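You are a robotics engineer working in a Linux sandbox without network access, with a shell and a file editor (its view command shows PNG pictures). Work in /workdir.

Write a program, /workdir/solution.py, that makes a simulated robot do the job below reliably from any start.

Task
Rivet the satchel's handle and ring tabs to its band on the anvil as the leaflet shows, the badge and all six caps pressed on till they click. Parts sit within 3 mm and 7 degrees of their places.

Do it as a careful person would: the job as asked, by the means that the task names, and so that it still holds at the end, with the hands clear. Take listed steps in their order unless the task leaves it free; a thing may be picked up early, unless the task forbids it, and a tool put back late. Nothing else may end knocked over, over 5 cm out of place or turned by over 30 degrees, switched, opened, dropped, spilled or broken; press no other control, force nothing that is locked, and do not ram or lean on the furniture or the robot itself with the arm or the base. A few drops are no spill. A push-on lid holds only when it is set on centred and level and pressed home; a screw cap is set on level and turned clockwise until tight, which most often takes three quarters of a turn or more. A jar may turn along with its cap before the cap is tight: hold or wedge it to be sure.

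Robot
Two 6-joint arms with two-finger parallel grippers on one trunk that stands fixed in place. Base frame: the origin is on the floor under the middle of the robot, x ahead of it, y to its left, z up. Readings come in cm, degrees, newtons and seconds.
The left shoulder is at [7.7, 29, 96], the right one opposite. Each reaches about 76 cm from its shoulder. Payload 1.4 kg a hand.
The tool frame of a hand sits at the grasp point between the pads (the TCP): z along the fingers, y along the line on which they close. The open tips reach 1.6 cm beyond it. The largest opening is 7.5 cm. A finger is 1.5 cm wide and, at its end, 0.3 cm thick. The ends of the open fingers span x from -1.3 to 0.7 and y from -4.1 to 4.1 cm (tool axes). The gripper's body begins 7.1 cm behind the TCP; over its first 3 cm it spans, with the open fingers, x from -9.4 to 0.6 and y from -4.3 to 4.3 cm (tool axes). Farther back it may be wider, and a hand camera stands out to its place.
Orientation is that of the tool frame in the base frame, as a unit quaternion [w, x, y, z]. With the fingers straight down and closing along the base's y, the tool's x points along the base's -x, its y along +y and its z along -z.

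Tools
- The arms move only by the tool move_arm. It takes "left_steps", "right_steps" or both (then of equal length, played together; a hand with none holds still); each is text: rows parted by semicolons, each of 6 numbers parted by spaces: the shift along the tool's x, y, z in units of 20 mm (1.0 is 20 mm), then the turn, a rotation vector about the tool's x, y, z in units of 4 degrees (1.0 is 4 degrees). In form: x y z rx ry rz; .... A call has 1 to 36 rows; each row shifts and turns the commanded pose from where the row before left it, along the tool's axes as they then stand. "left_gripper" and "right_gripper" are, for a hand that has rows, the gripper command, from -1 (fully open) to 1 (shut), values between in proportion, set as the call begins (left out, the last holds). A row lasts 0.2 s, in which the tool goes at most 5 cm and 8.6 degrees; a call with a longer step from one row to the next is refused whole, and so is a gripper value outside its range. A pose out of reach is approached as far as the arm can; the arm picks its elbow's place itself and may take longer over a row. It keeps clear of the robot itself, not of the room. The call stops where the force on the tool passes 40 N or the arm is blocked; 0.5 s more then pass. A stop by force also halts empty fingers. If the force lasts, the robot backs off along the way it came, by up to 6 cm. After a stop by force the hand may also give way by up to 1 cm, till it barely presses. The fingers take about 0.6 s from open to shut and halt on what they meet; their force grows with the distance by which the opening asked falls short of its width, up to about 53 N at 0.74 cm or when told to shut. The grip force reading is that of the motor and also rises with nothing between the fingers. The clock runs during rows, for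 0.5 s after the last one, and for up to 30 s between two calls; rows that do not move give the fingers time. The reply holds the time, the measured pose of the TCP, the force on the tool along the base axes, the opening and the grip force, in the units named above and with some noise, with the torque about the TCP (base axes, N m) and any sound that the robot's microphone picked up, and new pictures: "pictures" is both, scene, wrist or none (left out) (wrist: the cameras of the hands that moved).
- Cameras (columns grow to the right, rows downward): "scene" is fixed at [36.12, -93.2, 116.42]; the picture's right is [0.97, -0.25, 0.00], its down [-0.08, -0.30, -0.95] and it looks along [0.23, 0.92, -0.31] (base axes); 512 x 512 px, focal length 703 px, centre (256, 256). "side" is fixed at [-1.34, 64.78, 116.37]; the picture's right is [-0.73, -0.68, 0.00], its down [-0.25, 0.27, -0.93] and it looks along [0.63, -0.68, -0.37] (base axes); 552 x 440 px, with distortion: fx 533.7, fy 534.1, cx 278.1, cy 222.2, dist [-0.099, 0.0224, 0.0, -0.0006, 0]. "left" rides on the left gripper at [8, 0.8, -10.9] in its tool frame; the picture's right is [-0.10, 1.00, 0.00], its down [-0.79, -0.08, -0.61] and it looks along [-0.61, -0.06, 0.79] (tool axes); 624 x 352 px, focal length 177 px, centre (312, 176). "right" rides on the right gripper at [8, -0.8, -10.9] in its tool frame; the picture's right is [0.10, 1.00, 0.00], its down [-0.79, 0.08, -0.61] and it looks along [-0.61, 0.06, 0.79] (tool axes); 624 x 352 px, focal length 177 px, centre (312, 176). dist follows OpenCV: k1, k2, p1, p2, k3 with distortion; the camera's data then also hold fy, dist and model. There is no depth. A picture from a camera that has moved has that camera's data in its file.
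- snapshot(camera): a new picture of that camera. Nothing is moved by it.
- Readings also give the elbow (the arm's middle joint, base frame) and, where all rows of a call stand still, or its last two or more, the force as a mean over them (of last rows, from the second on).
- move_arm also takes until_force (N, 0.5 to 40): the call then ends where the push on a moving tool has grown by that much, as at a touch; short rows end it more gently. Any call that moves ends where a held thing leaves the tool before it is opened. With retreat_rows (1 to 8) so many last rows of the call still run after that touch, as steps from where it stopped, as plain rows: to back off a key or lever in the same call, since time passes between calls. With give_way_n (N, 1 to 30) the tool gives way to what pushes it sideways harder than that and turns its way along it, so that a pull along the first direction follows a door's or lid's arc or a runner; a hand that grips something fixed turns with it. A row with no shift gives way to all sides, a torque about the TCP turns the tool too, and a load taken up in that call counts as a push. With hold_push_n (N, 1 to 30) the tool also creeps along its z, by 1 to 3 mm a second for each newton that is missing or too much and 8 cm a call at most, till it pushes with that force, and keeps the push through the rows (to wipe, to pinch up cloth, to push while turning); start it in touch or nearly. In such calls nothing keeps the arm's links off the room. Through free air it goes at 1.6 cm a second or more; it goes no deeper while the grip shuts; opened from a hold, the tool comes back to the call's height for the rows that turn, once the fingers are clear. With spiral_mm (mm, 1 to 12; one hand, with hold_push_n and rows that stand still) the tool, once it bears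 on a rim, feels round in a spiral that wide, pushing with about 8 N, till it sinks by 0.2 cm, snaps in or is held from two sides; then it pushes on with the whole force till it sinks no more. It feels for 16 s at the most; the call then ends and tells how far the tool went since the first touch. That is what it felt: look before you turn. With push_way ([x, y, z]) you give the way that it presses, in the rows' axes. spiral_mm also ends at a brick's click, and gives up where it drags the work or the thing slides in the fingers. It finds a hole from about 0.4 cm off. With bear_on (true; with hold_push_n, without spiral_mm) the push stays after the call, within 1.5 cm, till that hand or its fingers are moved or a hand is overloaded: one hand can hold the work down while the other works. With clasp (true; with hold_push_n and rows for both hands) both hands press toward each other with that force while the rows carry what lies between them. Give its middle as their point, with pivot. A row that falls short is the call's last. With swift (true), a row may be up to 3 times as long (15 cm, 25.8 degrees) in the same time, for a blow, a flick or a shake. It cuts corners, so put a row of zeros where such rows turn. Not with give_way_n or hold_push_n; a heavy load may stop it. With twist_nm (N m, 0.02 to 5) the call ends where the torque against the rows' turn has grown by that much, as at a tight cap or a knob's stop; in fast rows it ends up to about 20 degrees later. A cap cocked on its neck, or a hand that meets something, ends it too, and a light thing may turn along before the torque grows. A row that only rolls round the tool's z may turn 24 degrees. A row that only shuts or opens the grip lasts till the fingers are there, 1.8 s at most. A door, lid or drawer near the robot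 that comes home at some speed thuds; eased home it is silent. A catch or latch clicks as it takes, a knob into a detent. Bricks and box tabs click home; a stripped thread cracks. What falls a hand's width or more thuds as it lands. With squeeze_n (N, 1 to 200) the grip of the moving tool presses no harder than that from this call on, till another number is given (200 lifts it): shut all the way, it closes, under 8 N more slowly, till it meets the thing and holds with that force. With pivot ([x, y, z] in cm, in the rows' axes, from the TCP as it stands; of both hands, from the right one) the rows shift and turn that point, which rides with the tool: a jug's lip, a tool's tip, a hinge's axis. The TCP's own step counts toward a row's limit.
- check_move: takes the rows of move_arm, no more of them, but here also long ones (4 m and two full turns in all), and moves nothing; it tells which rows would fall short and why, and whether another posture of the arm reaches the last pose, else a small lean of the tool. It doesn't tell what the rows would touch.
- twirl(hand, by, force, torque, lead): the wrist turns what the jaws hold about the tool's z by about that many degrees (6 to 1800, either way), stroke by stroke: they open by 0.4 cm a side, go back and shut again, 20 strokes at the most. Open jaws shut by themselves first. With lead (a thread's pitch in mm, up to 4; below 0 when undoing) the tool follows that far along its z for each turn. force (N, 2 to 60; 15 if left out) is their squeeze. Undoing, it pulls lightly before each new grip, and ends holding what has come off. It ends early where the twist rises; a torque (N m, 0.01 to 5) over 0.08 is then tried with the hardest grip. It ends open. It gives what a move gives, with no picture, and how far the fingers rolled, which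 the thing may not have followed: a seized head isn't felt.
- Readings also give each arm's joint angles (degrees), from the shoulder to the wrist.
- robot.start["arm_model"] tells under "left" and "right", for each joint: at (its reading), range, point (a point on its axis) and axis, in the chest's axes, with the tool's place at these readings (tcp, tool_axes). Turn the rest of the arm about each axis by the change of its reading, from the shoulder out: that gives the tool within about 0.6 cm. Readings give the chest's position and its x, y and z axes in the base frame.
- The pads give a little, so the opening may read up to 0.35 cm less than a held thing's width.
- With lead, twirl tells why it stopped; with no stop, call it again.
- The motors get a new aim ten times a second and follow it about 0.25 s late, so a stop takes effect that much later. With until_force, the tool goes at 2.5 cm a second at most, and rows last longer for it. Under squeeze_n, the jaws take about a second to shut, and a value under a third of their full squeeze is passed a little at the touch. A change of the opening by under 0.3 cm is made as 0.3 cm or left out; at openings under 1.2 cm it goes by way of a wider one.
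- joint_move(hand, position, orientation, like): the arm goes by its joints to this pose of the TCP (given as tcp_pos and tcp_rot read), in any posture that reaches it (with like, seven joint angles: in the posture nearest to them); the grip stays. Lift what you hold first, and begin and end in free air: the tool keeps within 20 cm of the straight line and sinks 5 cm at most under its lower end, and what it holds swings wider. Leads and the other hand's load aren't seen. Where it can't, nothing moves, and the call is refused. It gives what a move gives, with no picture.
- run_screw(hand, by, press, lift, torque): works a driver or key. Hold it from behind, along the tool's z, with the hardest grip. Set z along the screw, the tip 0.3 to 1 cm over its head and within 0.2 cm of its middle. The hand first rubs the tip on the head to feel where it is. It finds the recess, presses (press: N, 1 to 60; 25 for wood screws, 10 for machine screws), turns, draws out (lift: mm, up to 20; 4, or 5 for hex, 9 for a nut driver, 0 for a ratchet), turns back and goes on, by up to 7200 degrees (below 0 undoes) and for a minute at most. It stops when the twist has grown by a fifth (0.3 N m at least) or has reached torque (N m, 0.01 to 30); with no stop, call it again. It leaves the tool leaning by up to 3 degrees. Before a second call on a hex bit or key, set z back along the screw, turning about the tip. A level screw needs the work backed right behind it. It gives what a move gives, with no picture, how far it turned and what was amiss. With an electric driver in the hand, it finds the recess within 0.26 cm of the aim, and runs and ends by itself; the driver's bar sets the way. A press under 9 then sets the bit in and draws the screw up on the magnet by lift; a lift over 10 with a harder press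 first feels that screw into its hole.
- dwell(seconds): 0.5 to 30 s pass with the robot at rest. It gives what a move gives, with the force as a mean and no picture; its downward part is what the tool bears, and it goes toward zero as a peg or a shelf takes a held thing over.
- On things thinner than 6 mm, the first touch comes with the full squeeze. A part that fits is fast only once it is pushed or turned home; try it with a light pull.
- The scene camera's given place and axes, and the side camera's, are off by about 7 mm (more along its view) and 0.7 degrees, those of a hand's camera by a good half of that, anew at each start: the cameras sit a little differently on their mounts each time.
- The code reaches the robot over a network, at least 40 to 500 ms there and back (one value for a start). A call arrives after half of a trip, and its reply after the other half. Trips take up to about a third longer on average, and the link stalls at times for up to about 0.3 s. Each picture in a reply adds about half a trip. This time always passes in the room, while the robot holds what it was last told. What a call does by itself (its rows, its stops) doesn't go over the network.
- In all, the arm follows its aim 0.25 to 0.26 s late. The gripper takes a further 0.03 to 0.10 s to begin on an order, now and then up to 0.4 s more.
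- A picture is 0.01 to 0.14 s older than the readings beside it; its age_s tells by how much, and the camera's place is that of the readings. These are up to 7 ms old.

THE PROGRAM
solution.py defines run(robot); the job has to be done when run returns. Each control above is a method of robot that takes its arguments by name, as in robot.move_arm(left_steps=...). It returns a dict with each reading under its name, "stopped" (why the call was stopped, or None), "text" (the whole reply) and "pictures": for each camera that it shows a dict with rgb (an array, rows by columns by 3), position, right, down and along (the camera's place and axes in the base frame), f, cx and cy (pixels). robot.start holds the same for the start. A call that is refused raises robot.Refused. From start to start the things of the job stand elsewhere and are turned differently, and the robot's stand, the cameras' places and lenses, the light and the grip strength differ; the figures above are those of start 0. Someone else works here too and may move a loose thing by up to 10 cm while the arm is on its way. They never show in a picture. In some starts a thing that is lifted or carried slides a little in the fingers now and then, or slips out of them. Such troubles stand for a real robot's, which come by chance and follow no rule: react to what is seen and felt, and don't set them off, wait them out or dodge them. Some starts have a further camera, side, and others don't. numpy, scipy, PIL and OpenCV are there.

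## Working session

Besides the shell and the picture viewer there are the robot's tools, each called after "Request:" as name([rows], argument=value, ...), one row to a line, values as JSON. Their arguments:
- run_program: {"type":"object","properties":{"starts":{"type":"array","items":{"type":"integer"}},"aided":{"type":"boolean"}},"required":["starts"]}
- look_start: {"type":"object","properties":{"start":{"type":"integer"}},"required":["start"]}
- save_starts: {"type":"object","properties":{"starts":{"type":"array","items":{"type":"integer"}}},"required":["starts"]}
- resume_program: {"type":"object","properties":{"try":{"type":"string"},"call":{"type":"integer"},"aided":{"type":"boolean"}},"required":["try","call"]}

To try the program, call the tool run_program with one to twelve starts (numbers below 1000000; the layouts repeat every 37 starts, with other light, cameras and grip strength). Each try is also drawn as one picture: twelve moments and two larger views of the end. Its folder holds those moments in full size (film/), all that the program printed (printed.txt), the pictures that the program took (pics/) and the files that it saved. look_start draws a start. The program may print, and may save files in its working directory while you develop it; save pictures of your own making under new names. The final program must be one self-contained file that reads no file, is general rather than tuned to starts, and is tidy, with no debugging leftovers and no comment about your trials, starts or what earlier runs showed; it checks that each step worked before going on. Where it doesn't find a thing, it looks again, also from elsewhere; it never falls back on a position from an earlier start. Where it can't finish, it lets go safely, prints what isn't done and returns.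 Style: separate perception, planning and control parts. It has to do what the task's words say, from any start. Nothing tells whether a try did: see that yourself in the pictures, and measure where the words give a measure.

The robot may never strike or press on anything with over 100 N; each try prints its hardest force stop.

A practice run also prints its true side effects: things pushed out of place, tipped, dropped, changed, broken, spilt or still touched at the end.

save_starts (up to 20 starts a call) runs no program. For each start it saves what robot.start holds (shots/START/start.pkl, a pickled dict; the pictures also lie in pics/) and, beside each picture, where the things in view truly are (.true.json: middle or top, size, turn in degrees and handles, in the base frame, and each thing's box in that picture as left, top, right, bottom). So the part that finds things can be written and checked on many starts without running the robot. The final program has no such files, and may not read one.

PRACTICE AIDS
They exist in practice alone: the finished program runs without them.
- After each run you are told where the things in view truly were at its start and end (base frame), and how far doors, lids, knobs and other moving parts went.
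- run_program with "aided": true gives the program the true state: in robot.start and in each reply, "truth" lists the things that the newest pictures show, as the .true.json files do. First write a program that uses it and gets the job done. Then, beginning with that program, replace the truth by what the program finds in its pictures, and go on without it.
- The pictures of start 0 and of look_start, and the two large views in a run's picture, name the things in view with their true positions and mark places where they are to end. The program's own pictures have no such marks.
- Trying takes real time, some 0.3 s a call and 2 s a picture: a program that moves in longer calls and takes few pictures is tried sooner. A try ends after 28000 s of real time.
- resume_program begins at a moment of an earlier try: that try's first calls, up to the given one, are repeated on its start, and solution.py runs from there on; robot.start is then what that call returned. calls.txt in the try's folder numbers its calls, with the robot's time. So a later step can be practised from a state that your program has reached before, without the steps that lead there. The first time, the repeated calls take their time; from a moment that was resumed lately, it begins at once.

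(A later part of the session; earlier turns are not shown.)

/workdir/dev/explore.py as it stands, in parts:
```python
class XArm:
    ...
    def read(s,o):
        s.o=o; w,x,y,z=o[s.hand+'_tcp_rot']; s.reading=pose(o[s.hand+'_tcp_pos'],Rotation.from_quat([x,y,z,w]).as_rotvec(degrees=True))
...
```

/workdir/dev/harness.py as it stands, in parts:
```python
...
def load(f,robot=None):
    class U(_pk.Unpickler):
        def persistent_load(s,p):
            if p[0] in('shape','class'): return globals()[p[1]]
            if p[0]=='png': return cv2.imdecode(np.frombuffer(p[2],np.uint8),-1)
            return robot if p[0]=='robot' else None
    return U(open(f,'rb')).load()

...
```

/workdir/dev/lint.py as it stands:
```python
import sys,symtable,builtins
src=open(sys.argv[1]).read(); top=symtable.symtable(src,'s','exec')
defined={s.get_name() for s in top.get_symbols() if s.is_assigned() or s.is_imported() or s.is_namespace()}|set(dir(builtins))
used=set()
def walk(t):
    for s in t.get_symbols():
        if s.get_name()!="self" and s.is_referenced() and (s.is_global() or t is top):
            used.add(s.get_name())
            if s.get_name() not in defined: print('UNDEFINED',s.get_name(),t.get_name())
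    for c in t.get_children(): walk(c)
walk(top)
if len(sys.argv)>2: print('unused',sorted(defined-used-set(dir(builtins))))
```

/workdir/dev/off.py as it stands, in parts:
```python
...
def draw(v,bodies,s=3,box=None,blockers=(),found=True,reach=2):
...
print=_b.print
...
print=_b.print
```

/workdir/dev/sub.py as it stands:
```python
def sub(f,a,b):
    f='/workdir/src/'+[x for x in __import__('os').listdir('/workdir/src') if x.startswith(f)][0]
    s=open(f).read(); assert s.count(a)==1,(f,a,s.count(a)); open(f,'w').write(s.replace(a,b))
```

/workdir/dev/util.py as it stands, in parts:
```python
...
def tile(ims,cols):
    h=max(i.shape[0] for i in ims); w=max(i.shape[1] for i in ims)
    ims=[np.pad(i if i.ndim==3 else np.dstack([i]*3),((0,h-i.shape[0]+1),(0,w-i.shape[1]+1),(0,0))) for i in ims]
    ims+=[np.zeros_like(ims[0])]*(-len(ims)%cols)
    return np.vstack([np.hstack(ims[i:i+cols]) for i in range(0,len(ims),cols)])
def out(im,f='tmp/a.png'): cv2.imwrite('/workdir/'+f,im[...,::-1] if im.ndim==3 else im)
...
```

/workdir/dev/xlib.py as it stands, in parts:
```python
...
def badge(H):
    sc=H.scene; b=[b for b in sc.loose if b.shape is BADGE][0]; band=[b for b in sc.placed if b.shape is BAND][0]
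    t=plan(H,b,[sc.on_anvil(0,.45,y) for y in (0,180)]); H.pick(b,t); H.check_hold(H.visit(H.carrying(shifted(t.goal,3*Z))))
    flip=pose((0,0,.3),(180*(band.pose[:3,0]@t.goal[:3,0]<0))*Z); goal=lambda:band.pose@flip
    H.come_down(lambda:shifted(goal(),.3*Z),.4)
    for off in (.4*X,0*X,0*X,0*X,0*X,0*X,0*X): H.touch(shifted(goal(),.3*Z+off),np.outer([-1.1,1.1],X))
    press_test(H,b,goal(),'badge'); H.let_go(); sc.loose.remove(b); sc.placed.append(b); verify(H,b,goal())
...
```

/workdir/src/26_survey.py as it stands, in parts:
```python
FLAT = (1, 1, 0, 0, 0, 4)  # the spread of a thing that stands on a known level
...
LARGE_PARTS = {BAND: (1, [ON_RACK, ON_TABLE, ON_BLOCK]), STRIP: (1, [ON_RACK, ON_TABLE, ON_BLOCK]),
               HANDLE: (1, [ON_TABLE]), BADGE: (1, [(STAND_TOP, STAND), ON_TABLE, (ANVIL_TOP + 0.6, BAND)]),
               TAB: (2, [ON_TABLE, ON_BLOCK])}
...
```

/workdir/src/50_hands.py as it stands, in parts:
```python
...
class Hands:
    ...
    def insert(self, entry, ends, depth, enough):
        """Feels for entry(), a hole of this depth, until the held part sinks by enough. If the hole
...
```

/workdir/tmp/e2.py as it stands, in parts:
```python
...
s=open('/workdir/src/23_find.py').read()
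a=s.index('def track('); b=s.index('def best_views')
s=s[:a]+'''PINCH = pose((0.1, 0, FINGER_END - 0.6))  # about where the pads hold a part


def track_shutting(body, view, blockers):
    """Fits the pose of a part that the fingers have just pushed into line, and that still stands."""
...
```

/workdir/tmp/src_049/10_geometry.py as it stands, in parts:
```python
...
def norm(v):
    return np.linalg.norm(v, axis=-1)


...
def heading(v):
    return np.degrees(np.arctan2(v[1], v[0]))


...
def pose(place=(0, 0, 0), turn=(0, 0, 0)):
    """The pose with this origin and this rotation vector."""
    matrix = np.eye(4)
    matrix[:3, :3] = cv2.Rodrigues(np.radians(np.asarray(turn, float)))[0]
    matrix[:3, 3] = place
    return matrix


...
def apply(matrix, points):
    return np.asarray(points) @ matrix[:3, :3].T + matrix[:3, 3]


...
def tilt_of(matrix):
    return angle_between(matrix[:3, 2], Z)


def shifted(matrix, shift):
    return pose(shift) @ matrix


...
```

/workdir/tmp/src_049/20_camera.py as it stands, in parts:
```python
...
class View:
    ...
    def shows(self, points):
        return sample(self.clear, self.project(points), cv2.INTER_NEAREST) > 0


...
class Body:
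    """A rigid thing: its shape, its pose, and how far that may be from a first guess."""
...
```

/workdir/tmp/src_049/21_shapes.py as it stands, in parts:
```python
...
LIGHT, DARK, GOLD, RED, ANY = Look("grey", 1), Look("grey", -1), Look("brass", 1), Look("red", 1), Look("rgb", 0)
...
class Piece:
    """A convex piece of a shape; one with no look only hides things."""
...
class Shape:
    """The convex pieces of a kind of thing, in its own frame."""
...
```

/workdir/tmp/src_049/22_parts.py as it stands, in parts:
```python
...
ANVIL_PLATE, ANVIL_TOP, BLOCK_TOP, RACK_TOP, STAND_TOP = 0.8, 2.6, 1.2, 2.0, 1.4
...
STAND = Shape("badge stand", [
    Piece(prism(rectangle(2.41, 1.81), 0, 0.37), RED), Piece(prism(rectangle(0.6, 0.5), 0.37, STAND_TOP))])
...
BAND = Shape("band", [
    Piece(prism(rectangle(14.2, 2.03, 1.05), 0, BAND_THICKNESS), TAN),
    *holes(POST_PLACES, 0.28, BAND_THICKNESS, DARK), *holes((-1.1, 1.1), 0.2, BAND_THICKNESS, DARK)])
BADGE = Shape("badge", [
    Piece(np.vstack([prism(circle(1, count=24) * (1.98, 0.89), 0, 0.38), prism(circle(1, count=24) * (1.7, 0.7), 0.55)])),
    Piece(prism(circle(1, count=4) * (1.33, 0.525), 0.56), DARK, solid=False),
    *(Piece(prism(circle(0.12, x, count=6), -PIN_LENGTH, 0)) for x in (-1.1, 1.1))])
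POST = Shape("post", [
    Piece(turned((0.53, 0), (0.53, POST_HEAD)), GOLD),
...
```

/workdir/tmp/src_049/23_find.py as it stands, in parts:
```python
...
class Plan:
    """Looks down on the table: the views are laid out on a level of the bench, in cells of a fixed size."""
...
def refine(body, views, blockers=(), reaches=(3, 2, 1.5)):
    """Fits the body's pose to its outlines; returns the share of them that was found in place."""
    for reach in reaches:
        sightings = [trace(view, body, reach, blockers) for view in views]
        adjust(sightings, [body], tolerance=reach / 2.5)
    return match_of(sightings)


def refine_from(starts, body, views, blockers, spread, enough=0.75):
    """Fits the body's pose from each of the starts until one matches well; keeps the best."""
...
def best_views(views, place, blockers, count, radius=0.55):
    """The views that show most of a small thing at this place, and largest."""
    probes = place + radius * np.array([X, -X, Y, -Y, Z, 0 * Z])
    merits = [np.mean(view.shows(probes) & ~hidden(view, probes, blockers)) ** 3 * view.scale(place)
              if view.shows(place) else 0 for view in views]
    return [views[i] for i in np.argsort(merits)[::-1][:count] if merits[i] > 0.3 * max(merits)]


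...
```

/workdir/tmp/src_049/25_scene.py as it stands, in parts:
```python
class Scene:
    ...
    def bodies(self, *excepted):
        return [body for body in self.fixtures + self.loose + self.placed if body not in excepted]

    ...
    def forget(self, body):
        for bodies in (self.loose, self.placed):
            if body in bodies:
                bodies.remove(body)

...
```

View /workdir/tmp/a.png

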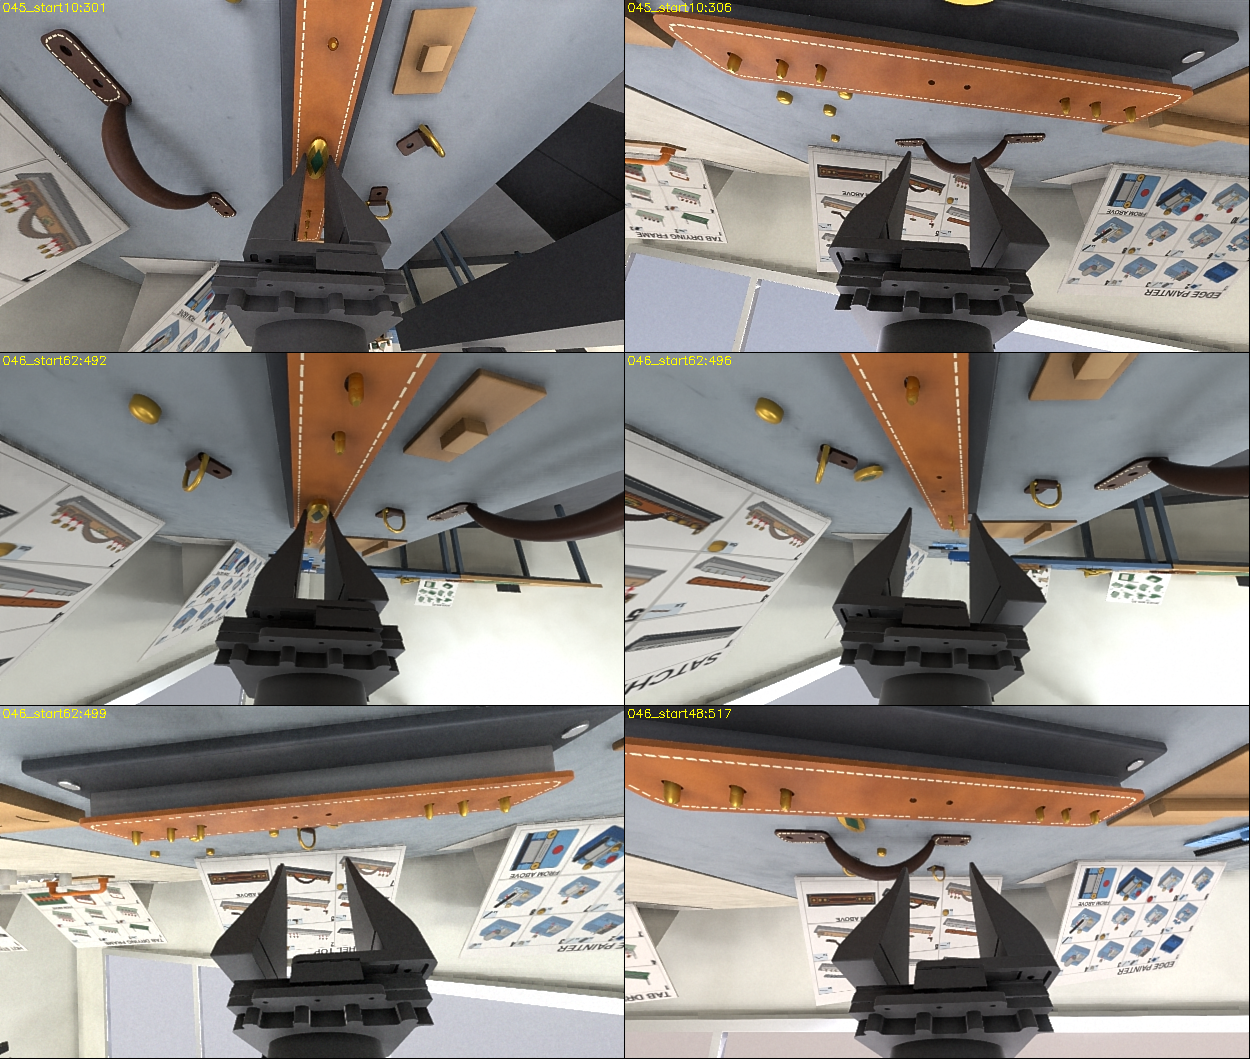

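```bash
cd /workdir && cat > tmp/ed3.py <<'E'
import sys; sys.path.insert(0,'/workdir/dev')
from sub import sub
sub('26','''                body = Body(shape, guess, FLAT)
                if shape is BADGE and holder is not STAND:  # it leans on its pins, perhaps on top of something
                    starts = [guess @ pose(rise * Z, roll * X) for rise in (0.28, 0.75) for roll in (19, -19, 0)]
                    views = best_views(plan.views, body.middle, [], 6) or plan.views
                    merits[body] = score + refine_from(starts, body, views, scene.bodies(), (1, 1, 0.3, 8, 8, 4))
                else:
                    merits[body] = score + refine(body, plan.views, scene.bodies(), (4, 3, 2))
''','''                body = Body(shape, guess, FLAT)
                if shape is BADGE and holder is not STAND:
                    merits[body] = 0.5 + fit_fallen_badge(body, plan.views, scene.bodies())
                else:
                    merits[body] = score + refine(body, plan.views, scene.bodies(), (4, 3, 2))
''')
sub('26','''def find_large(''','''def fit_fallen_badge(badge, views, blockers):
    """Fits the pose of a badge that leans on its pins or lies on its edge or face; returns how well that matches."""
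    views = best_views(views, badge.middle, blockers, 5)
    if len(views) < 2:
        return 0
    starts = [badge.pose @ shifted(resting(BADGE, pose(turn=roll * X)), rise * Z)
              for rise in (0, 0.45) for roll in (19, -19, 90, -90, 180)]
    return refine_from(starts, badge, views, blockers, (1, 1, 0.3, 8, 8, 8), 0.88)


def find_large(''')
sub('21','''def holes(''','''def resting(shape, turn):
    """The pose at which a shape that is turned like this has its middle over the origin and touches its level."""
    corners = apply(turn, shape.outermost)
    return shifted(turn, -np.r_[apply(turn, shape.middle)[:2], corners[:, 2].min()])


def holes(''')
sub('26','(ANVIL_TOP + 0.6, BAND)','(ANVIL_TOP + 0.45, BAND)')
E
python3 tmp/ed3.py; cat > tmp/b1.py <<'E'
exec(open('/workdir/dev/off.py').read())
import sys
run=sys.argv[1]; lo,hi=map(int,sys.argv[2:4])
S=[load(f) for f in sorted(glob.glob('/workdir/runs/%s/v/*.pkl'%run)) if lo<=int(f[-8:-4])<=hi]
V=[s['v'] for s in S]; sc=S[-1]['sc']
for b in sc.bodies():
    if b.shape is BADGE: sc.forget(b)
_f=fit_fallen_badge; C=[]
def fit_fallen_badge(b,v,bl):
    m=_f(b,v,bl); print('   ',b.place,'tilt %.0f'%tilt_of(b.pose),'%.2f'%m); C.append((m,b)); return m
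for k in sorted({min(k,len(V)) for k in (3,6,9,len(V))}):
    plan=Plan(V[:k],sc.bench,[sc.anvil,*sc.placed])
    t=_time.time(); b=find_large(plan,BADGE,LARGE_PARTS[BADGE][1],sc)
    print(k,b and (b.place,tilt_of(b.pose),heading(b.pose[:3,0])),'%.1fs'%(_time.time()-t))
C.sort(key=lambda c:-c[0]); D=[]
for m,b in C:
    if all(norm(b.place-o.place)>1.5 for o in D): D.append(b)
out(tile([draw(v,[b],4,40) for b in D[:3] for v in (best_views(V,b.middle,[],4)*4)[:4]],4))
E
python3 tmp/b1.py 049_start79 445 457; python3 tmp/b1.py 046_start62 505 530;  python3 tmp/b1.py 046_start48 522 545; python3 tmp/b1.py 045_start10 313 330; python3 tmp/b1.py 050_start60 383 412
```

```text
  cand badge 1.4 [(array([44., -1.]), 0.62)]
    [44.92 -1.31 74.58] tilt 25 0.99
  cand badge 0 [(array([45., -1.]), 1.49)]
3 (array([44.92, -1.31, 74.58]), np.float64(25.34206099686331), np.float64(65.37220933643582)) 1.2s
  cand badge 1.4 [(array([45., -0.]), 0.59)]
    [44.91 -1.32 74.58] tilt 26 0.99
  cand badge 0 [(array([45., -1.]), 1.49)]
6 (array([44.91, -1.32, 74.58]), np.float64(25.758282058758553), np.float64(65.5037357655886)) 1.3s
  cand badge 1.4 []
    [32.04  3.58 74.  ] tilt 0 0.00
  cand badge 0 [(array([32.,  4.]), 0.5)]
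    [ 55.32 -13.48  77.92] tilt 91 0.33
    [57.29 -7.25 78.43] tilt 87 0.31
    [ 61.23 -10.06  77.14] tilt 21 0.61
  cand badge 3.0500000000000003 [(array([ 55., -13.]), 0.83), (array([57., -7.]), 0.81), (array([ 61., -10.]), 1.11)]
3 None 2.4s
  cand badge 1.4 []
  cand badge 0 []
    [ 55.32 -13.48  77.92] tilt 91 0.33
    [57.29 -7.25 78.43] tilt 87 0.31
    [ 61.23 -10.06  77.14] tilt 21 0.61
  cand badge 3.0500000000000003 [(array([ 55., -13.]), 0.83), (array([57., -7.]), 0.81), (array([ 61., -10.]), 1.11)]
5 None 2.5s
  cand badge 1.4 []
  cand badge 0 []
    [55.44 -2.99 77.05] tilt 0 0.00
    [55.24  0.33 77.99] tilt 43 0.58
    [38.69  1.06 77.48] tilt 79 0.40
  cand badge 3.0500000000000003 [(array([55., -3.]), 0.5), (array([55.,  0.]), 1.08), (array([39.,  1.]), 0.9)]
3 None 2.1s
  cand badge 1.4 []
  cand badge 0 []
    [32.82  1.06 77.05] tilt 0 0.00
    [40.67 -4.06 77.11] tilt 11 0.18
    [36.84 -2.91 77.05] tilt 0 0.00
  cand badge 3.0500000000000003 [(array([33.,  1.]), 0.5), (array([41., -4.]), 0.68), (array([37., -3.]), 0.5)]
6 None 2.1s
  cand badge 1.4 []
    [53.06 -1.54 74.3 ] tilt 16 0.90
  cand badge 0 [(array([53., -2.]), 1.4)]
9 (array([53.06, -1.54, 74.3 ]), np.float64(16.33053523512507), np.float64(16.607351129957536)) 1.7s
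  cand badge 1.4 []
    [53.22 -1.62 75.05] tilt 91 0.83
  cand badge 0 [(array([53., -2.]), 1.33)]
11 (array([53.22, -1.62, 75.05]), np.float64(91.48188998662748), np.float64(13.111536992268606)) 2.1s
  cand badge 1.4 []
  cand badge 0 []
    [39.08 -2.34 78.01] tilt 79 0.71
    [33.76 -5.   77.05] tilt 0 0.00
    [ 44.8  -16.86  77.87] tilt 92 0.23
  cand badge 3.0500000000000003 [(array([39., -2.]), 1.21), (array([34., -5.]), 0.5), (array([ 45., -17.]), 0.73)]
3 None 2.3s
  cand badge 1.4 []
    [38.9  -6.57 75.06] tilt 78 0.75
  cand badge 0 [(array([39., -7.]), 1.25)]
    [ 48.63 -13.7   77.71] tilt 19 0.28
    [35.91 -6.05 77.81] tilt 19 0.36
    [ 48.9  -16.86  78.18] tilt 50 0.26
  cand badge 3.0500000000000003 [(array([ 49., -14.]), 0.78), (array([36., -6.]), 0.86), (array([ 49., -17.]), 0.76)]
6 None 3.4s
  cand badge 1.4 []
  cand badge 0 []
    [35.91 -6.05 77.81] tilt 19 0.36
    [37.66 -5.89 78.48] tilt 119 0.44
    [ 45.76 -16.24  77.81] tilt 92 0.32
  cand badge 3.0500000000000003 [(array([36., -6.]), 0.86), (array([38., -6.]), 0.94), (array([ 46., -16.]), 0.82)]
8 None 3.3s
  cand badge 1.4 []
    [ 45.33 -15.27  74.  ] tilt 0 0.00
  cand badge 0 [(array([ 45., -15.]), 0.5)]
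    [43.14  4.65 78.  ] tilt 78 0.66
    [37.93 -3.07 78.01] tilt 90 0.53
    [39.18 -0.64 78.25] tilt 83 0.24
  cand badge 3.0500000000000003 [(array([43.,  5.]), 1.16), (array([38., -3.]), 1.03), (array([39., -1.]), 0.74)]
3 None 2.6s
  cand badge 1.4 []
    [ 45.33 -15.27  74.  ] tilt 0 0.00
  cand badge 0 [(array([ 45., -15.]), 0.5)]
    [43.11  4.65 77.88] tilt 75 0.65
    [41.99  3.06 78.04] tilt 28 0.30
    [37.93 -3.07 78.01] tilt 90 0.53
  cand badge 3.0500000000000003 [(array([43.,  5.]), 1.15), (array([42.,  3.]), 0.8), (array([38., -3.]), 1.03)]
6 None 2.9s
  cand badge 1.4 []
    [ 21.28 -26.25  74.02] tilt 14 0.59
    [ 20.86 -28.49  73.97] tilt 20 0.67
  cand badge 0 [(array([ 21., -26.]), 1.09), (array([ 21., -28.]), 1.17)]
    [43.14  4.61 77.98] tilt 76 0.64
    [39.87 -1.33 78.39] tilt 86 0.21
    [37.45 -2.71 78.39] tilt 93 0.16
  cand badge 3.0500000000000003 [(array([43.,  5.]), 1.14), (array([40., -1.]), 0.71), (array([37., -3.]), 0.66)]
9 None 3.2s
  cand badge 1.4 []
  cand badge 0 []
    [43.31  4.68 78.2 ] tilt 80 0.49
    [39.88 -1.48 78.58] tilt 92 0.23
    [37.51 -2.32 78.34] tilt 81 0.25
  cand badge 3.0500000000000003 [(array([43.,  5.]), 0.99), (array([40., -1.]), 0.73), (array([38., -2.]), 0.75)]
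14 None 3.3s
```

View /workdir/tmp/a.png

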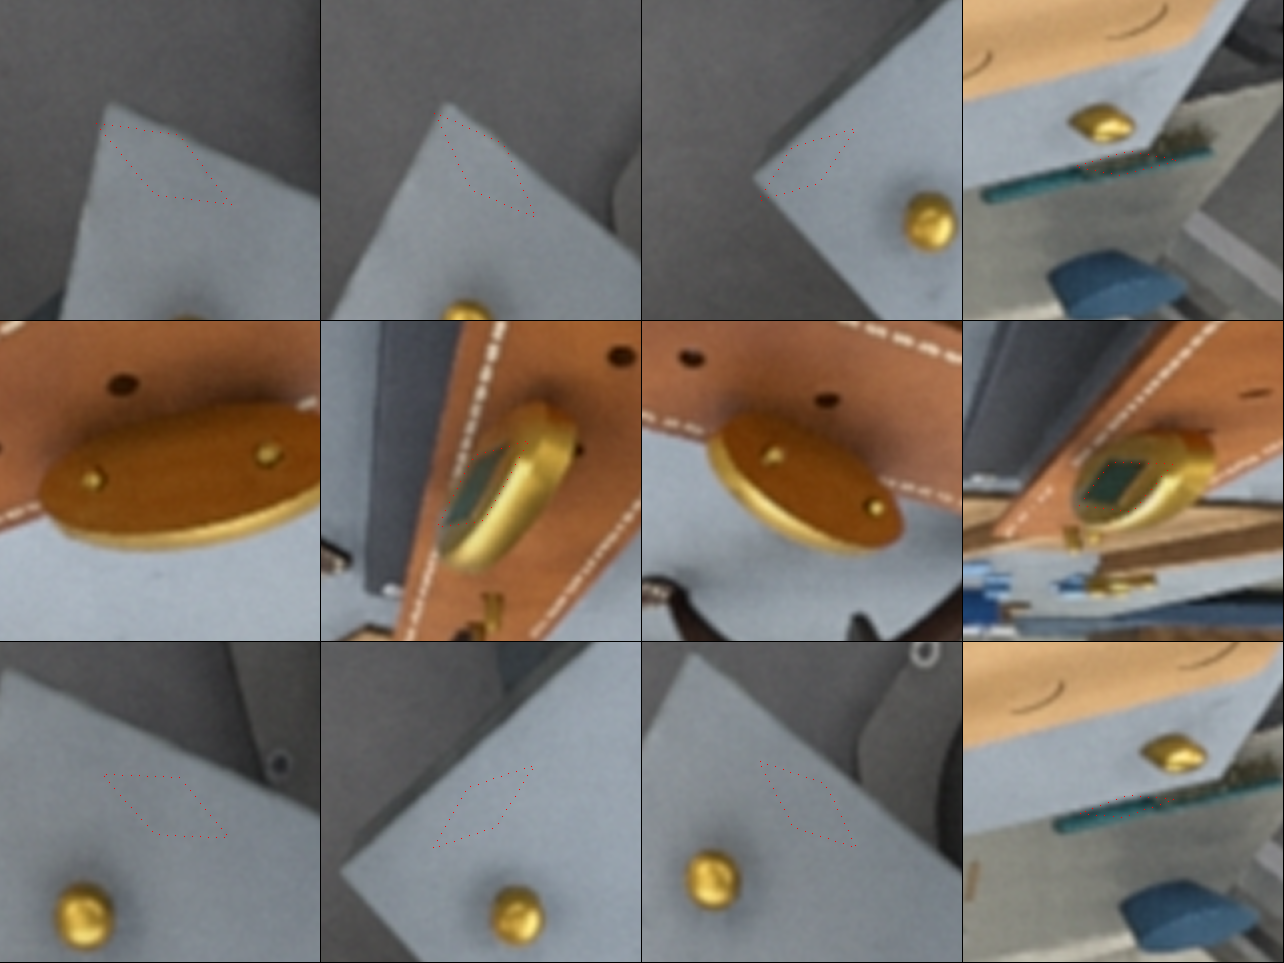

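```bash
cd /workdir && cat > tmp/ed4.py <<'E'
import sys; sys.path.insert(0,'/workdir/dev')
from sub import sub
sub('26','''    starts = [badge.pose @ shifted(resting(BADGE, pose(turn=roll * X)), rise * Z)
              for rise in (0, 0.45) for roll in (19, -19, 90, -90, 180)]
    return refine_from(starts, badge, views, blockers, (1, 1, 0.3, 8, 8, 8), 0.88)
''','''    starts = [badge.pose @ shifted(resting(BADGE, pose(turn=roll * X)), rise * Z)
              for rise in (0, 0.45) for roll in (19, -19, 90, -90, 180)]
    badge.shape = OUTLINED_BADGE
    match = refine_from(starts, badge, views, blockers, (1, 1, 0.3, 8, 8, 8), 0.88)
    badge.shape = BADGE
    return match
''')
sub('22','''POST = Shape("post"''','''# The badge's brass mirrors the band, so that its outline is of use only where nothing better shows.
OUTLINED_BADGE = Shape("badge", [Piece(BADGE.pieces[0].corners, GOLD), *BADGE.pieces[1:]])
POST = Shape("post"''')
E
python3 tmp/ed4.py; sed -i 's/draw(v,\[b\],4,40) for b in D\[:3\]/draw(v,[Body(OUTLINED_BADGE,b.pose)],4,40) for b in D[:1]/' tmp/b1.py
i=0; for a in "049_start79 445 457" "046_start62 505 560" "046_start48 522 560" "045_start10 313 360" "050_start60 383 412"; do i=$((i+1)); echo == $a; python3 tmp/b1.py $a | grep -v "cand\| 0.00$"; cp tmp/a.png tmp/a$i.png; done; python3 -c "
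import cv2,numpy as np
I=[cv2.imread('/workdir/tmp/a%d.png'%i) for i in range(1,6)]; w=min(i.shape[1] for i in I); cv2.imwrite('/workdir/tmp/a.png',np.vstack([i[:,:w] for i in I]))"
```

```text
== 049_start79 445 457
    [44.95 -1.33 74.58] tilt 27 0.91
3 (array([44.95, -1.33, 74.58]), np.float64(27.47105101427782), np.float64(65.1680165425804)) 1.2s
    [44.92 -1.33 74.57] tilt 26 0.92
6 (array([44.92, -1.33, 74.57]), np.float64(26.257532929274934), np.float64(65.29003946107461)) 1.4s
== 046_start62 505 560
    [ 55.63 -13.86  77.55] tilt 168 0.22
    [57.37 -7.3  78.01] tilt 168 0.13
    [ 61.35 -10.69  77.53] tilt 31 0.23
3 None 3.2s
    [64.36 -7.38 74.38] tilt 11 0.88
6 (array([64.36, -7.38, 74.38]), np.float64(11.413859325444976), np.float64(-17.397147600422322)) 1.3s
    [64.36 -7.38 74.38] tilt 11 0.88
9 (array([64.36, -7.38, 74.38]), np.float64(11.413859325444976), np.float64(-17.397147600422322)) 1.5s
    [64.51 -7.24 74.69] tilt 167 0.85
19 (array([64.51, -7.24, 74.69]), np.float64(167.2329114144541), np.float64(-18.377144654669713)) 2.5s
== 046_start48 522 560
    [56.53  0.07 77.75] tilt 157 0.32
    [38.86  0.57 77.26] tilt 6 0.18
3 None 2.5s
    [40.02 -3.16 77.64] tilt 15 0.10
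    [45.8  11.05 78.  ] tilt 23 0.31
6 None 2.9s
    [53.11 -1.55 74.31] tilt 18 0.82
9 (array([53.11, -1.55, 74.31]), np.float64(18.337428968957575), np.float64(17.909324375078008)) 2.2s
    [53.04 -1.47 74.65] tilt 160 0.68
    [53.01  3.91 78.11] tilt 178 0.13
    [50.38 -1.76 77.93] tilt 6 0.13
    [48.4  -5.1  77.57] tilt 35 0.14
17 None 8.2s
== 045_start10 313 360
    [39.   -2.74 78.05] tilt 87 0.34
    [37.87 -5.66 77.93] tilt 177 0.12
3 None 3.0s
    [38.67 -6.11 74.91] tilt 145 0.85
6 (array([38.67, -6.11, 74.91]), np.float64(145.1799899255936), np.float64(93.8234909857917)) 1.8s
    [38.67 -6.11 74.91] tilt 145 0.85
9 (array([38.67, -6.11, 74.91]), np.float64(145.1799899255936), np.float64(93.8234909857917)) 2.1s
    [38.64 -6.11 74.94] tilt 141 0.88
    [ 51.27 -19.35  74.81] tilt 154 0.25
21 (array([38.64, -6.11, 74.94]), np.float64(141.32245285184914), np.float64(93.17456598414529)) 4.4s
== 050_start60 383 412
    [43.11  4.88 77.93] tilt 90 0.77
    [37.97 -3.16 77.83] tilt 91 0.13
    [39.29 -0.39 77.71] tilt 73 0.13
3 None 4.3s
    [43.11  4.88 77.93] tilt 90 0.78
    [42.    2.36 77.97] tilt 169 0.14
    [37.9  -3.28 77.78] tilt 169 0.15
6 None 5.3s
    [ 20.54 -26.39  74.61] tilt 157 0.71
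    [ 20.36 -28.51  74.52] tilt 160 0.59
    [43.12  4.9  77.92] tilt 90 0.75
    [39.92 -1.51 77.27] tilt 8 0.09
    [36.84 -2.24 77.36] tilt 165 0.09
9 None 6.4s
    [43.16  4.91 77.91] tilt 90 0.69
    [40.3  -1.53 77.48] tilt 6 0.09
    [37.42 -2.2  77.93] tilt 81 0.11
14 None 6.5s
```

View /workdir/tmp/a.png

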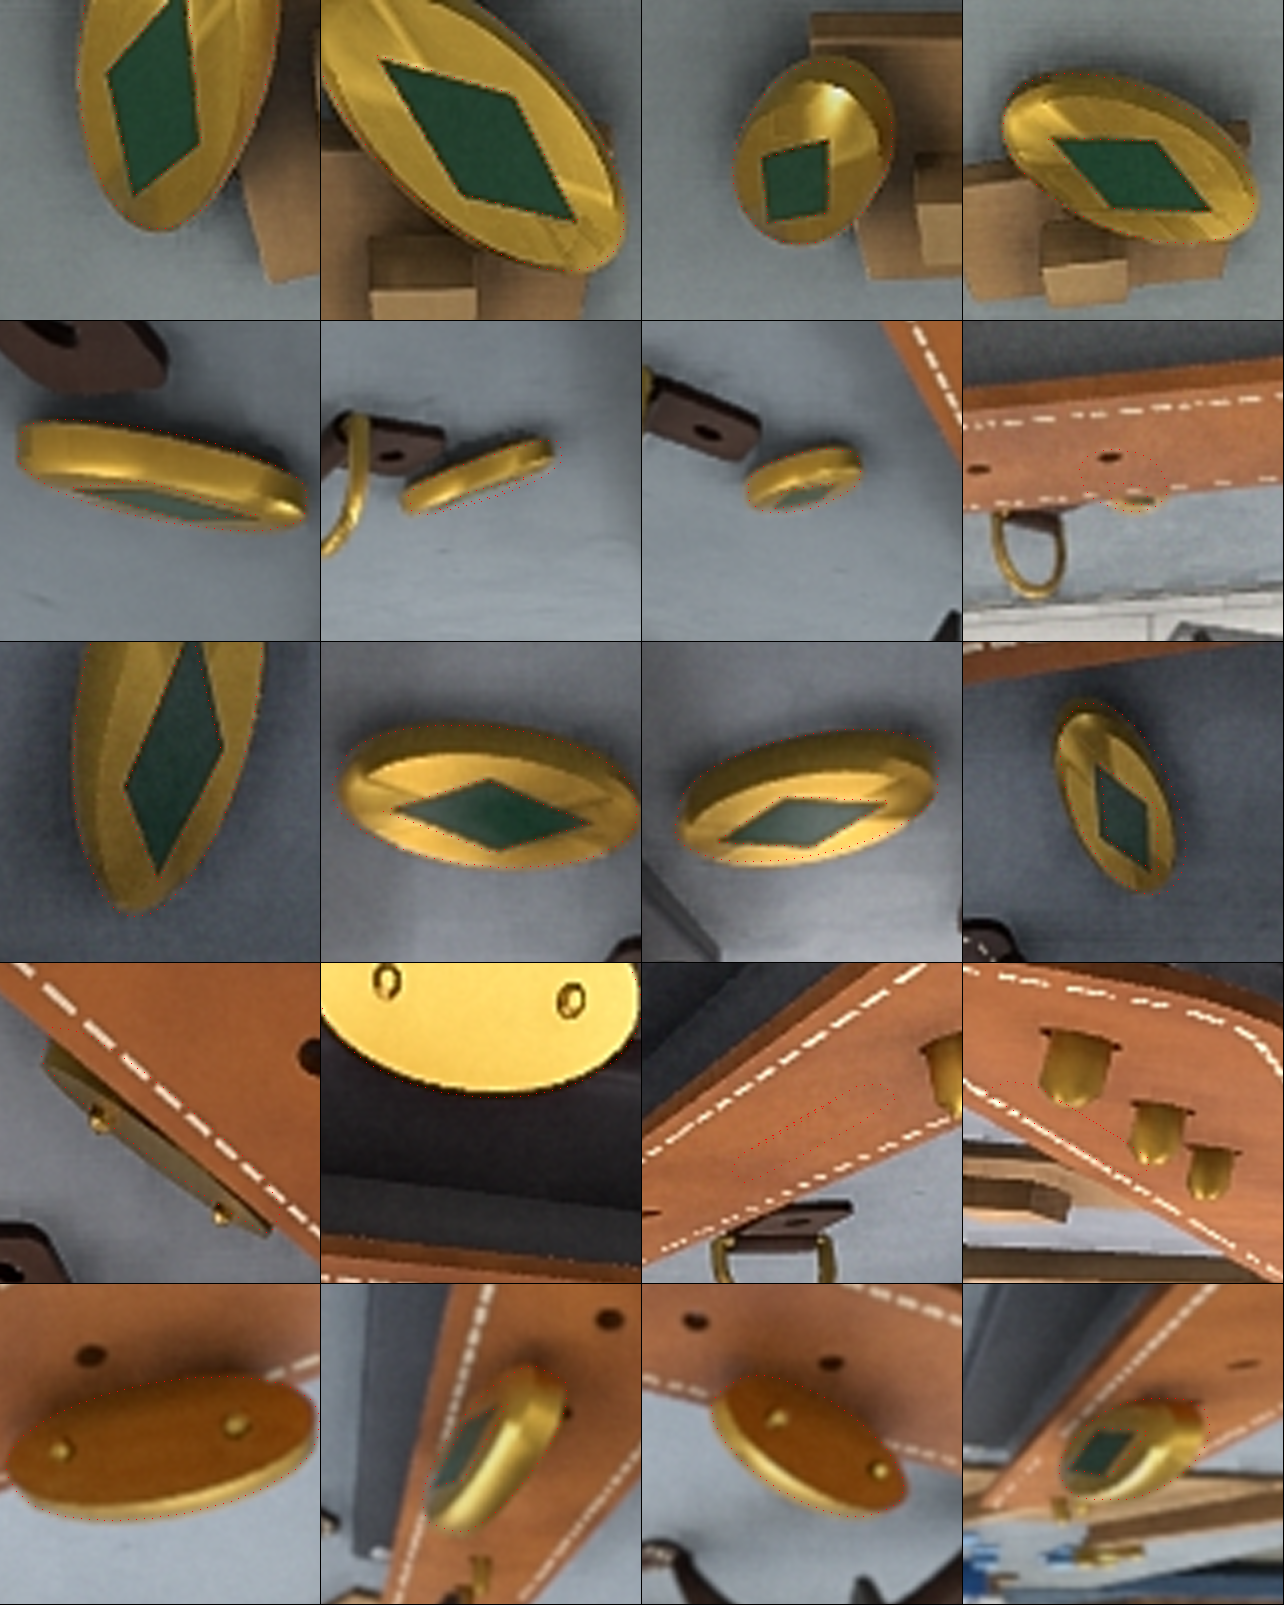

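```bash
cd /workdir && ls && wc -l src/*.py && cat mk.sh && ls tmp | head -100
```

```text
__pycache__
dev
mk.sh
pics
runs
shots
solution.py
src
start0
tmp
   177 src/10_geometry.py
   349 src/20_camera.py
   202 src/21_shapes.py
    76 src/22_parts.py
   373 src/23_find.py
    18 src/24_scene.py
    82 src/25_scene.py
   166 src/26_survey.py
   372 src/30_plan.py
   195 src/40_arm.py
   364 src/50_hands.py
   369 src/60_job.py
  2743 total
#!/bin/sh
cd /workdir; cat src/*.py dev/harness.py dev/dbg.py "$@" > solution.py; python3 -m py_compile solution.py
python3 dev/lint.py solution.py
C.pkl
D.pkl
D0.pkl
F.pkl
H.pkl
HH.pkl
R.pkl
TURN
a.png
a1.png
a1.py
a2.png
a2.py
a3.png
a3.py
a4.png
a4.py
a5.png
a5.py
a6.py
a7.py
a8.py
a9.py
an.py
b.png
b1.py
b2.py
b3.py
bd.py
bd2.py
bd3.py
bd4.py
caps.py
dabs.py
dabs2.py
drift.py
e1.py
e2.py
e3.py
e4.py
e47.py
e47b.py
e5.py
ed1.py
ed2.py
ed3.py
ed4.py
ed5.py
ex
ex.py
ex2.py
ex3.py
ex4.py
ex5.py
fd.py
ff.py
g1.py
h1.py
h2.py
h3.py
h4.py
kick.py
lay.py
lay.txt
lay2.py
lg.py
lg2.py
m0.png
m1.png
m1.py
m2.png
m3.png
mk.py
mk2.py
mkH.py
mv.py
o1
o1.txt
o2
o2.txt
p1.py
p2.py
p3.py
p4.py
pi.pkl
pi.py
plan.py
plan2.py
plan3.py
plan4.py
pre.sh
ps.py
q1.py
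r1.py
raw.py
res.py
rng.py
rt.py
rt2.py
s1.py
```

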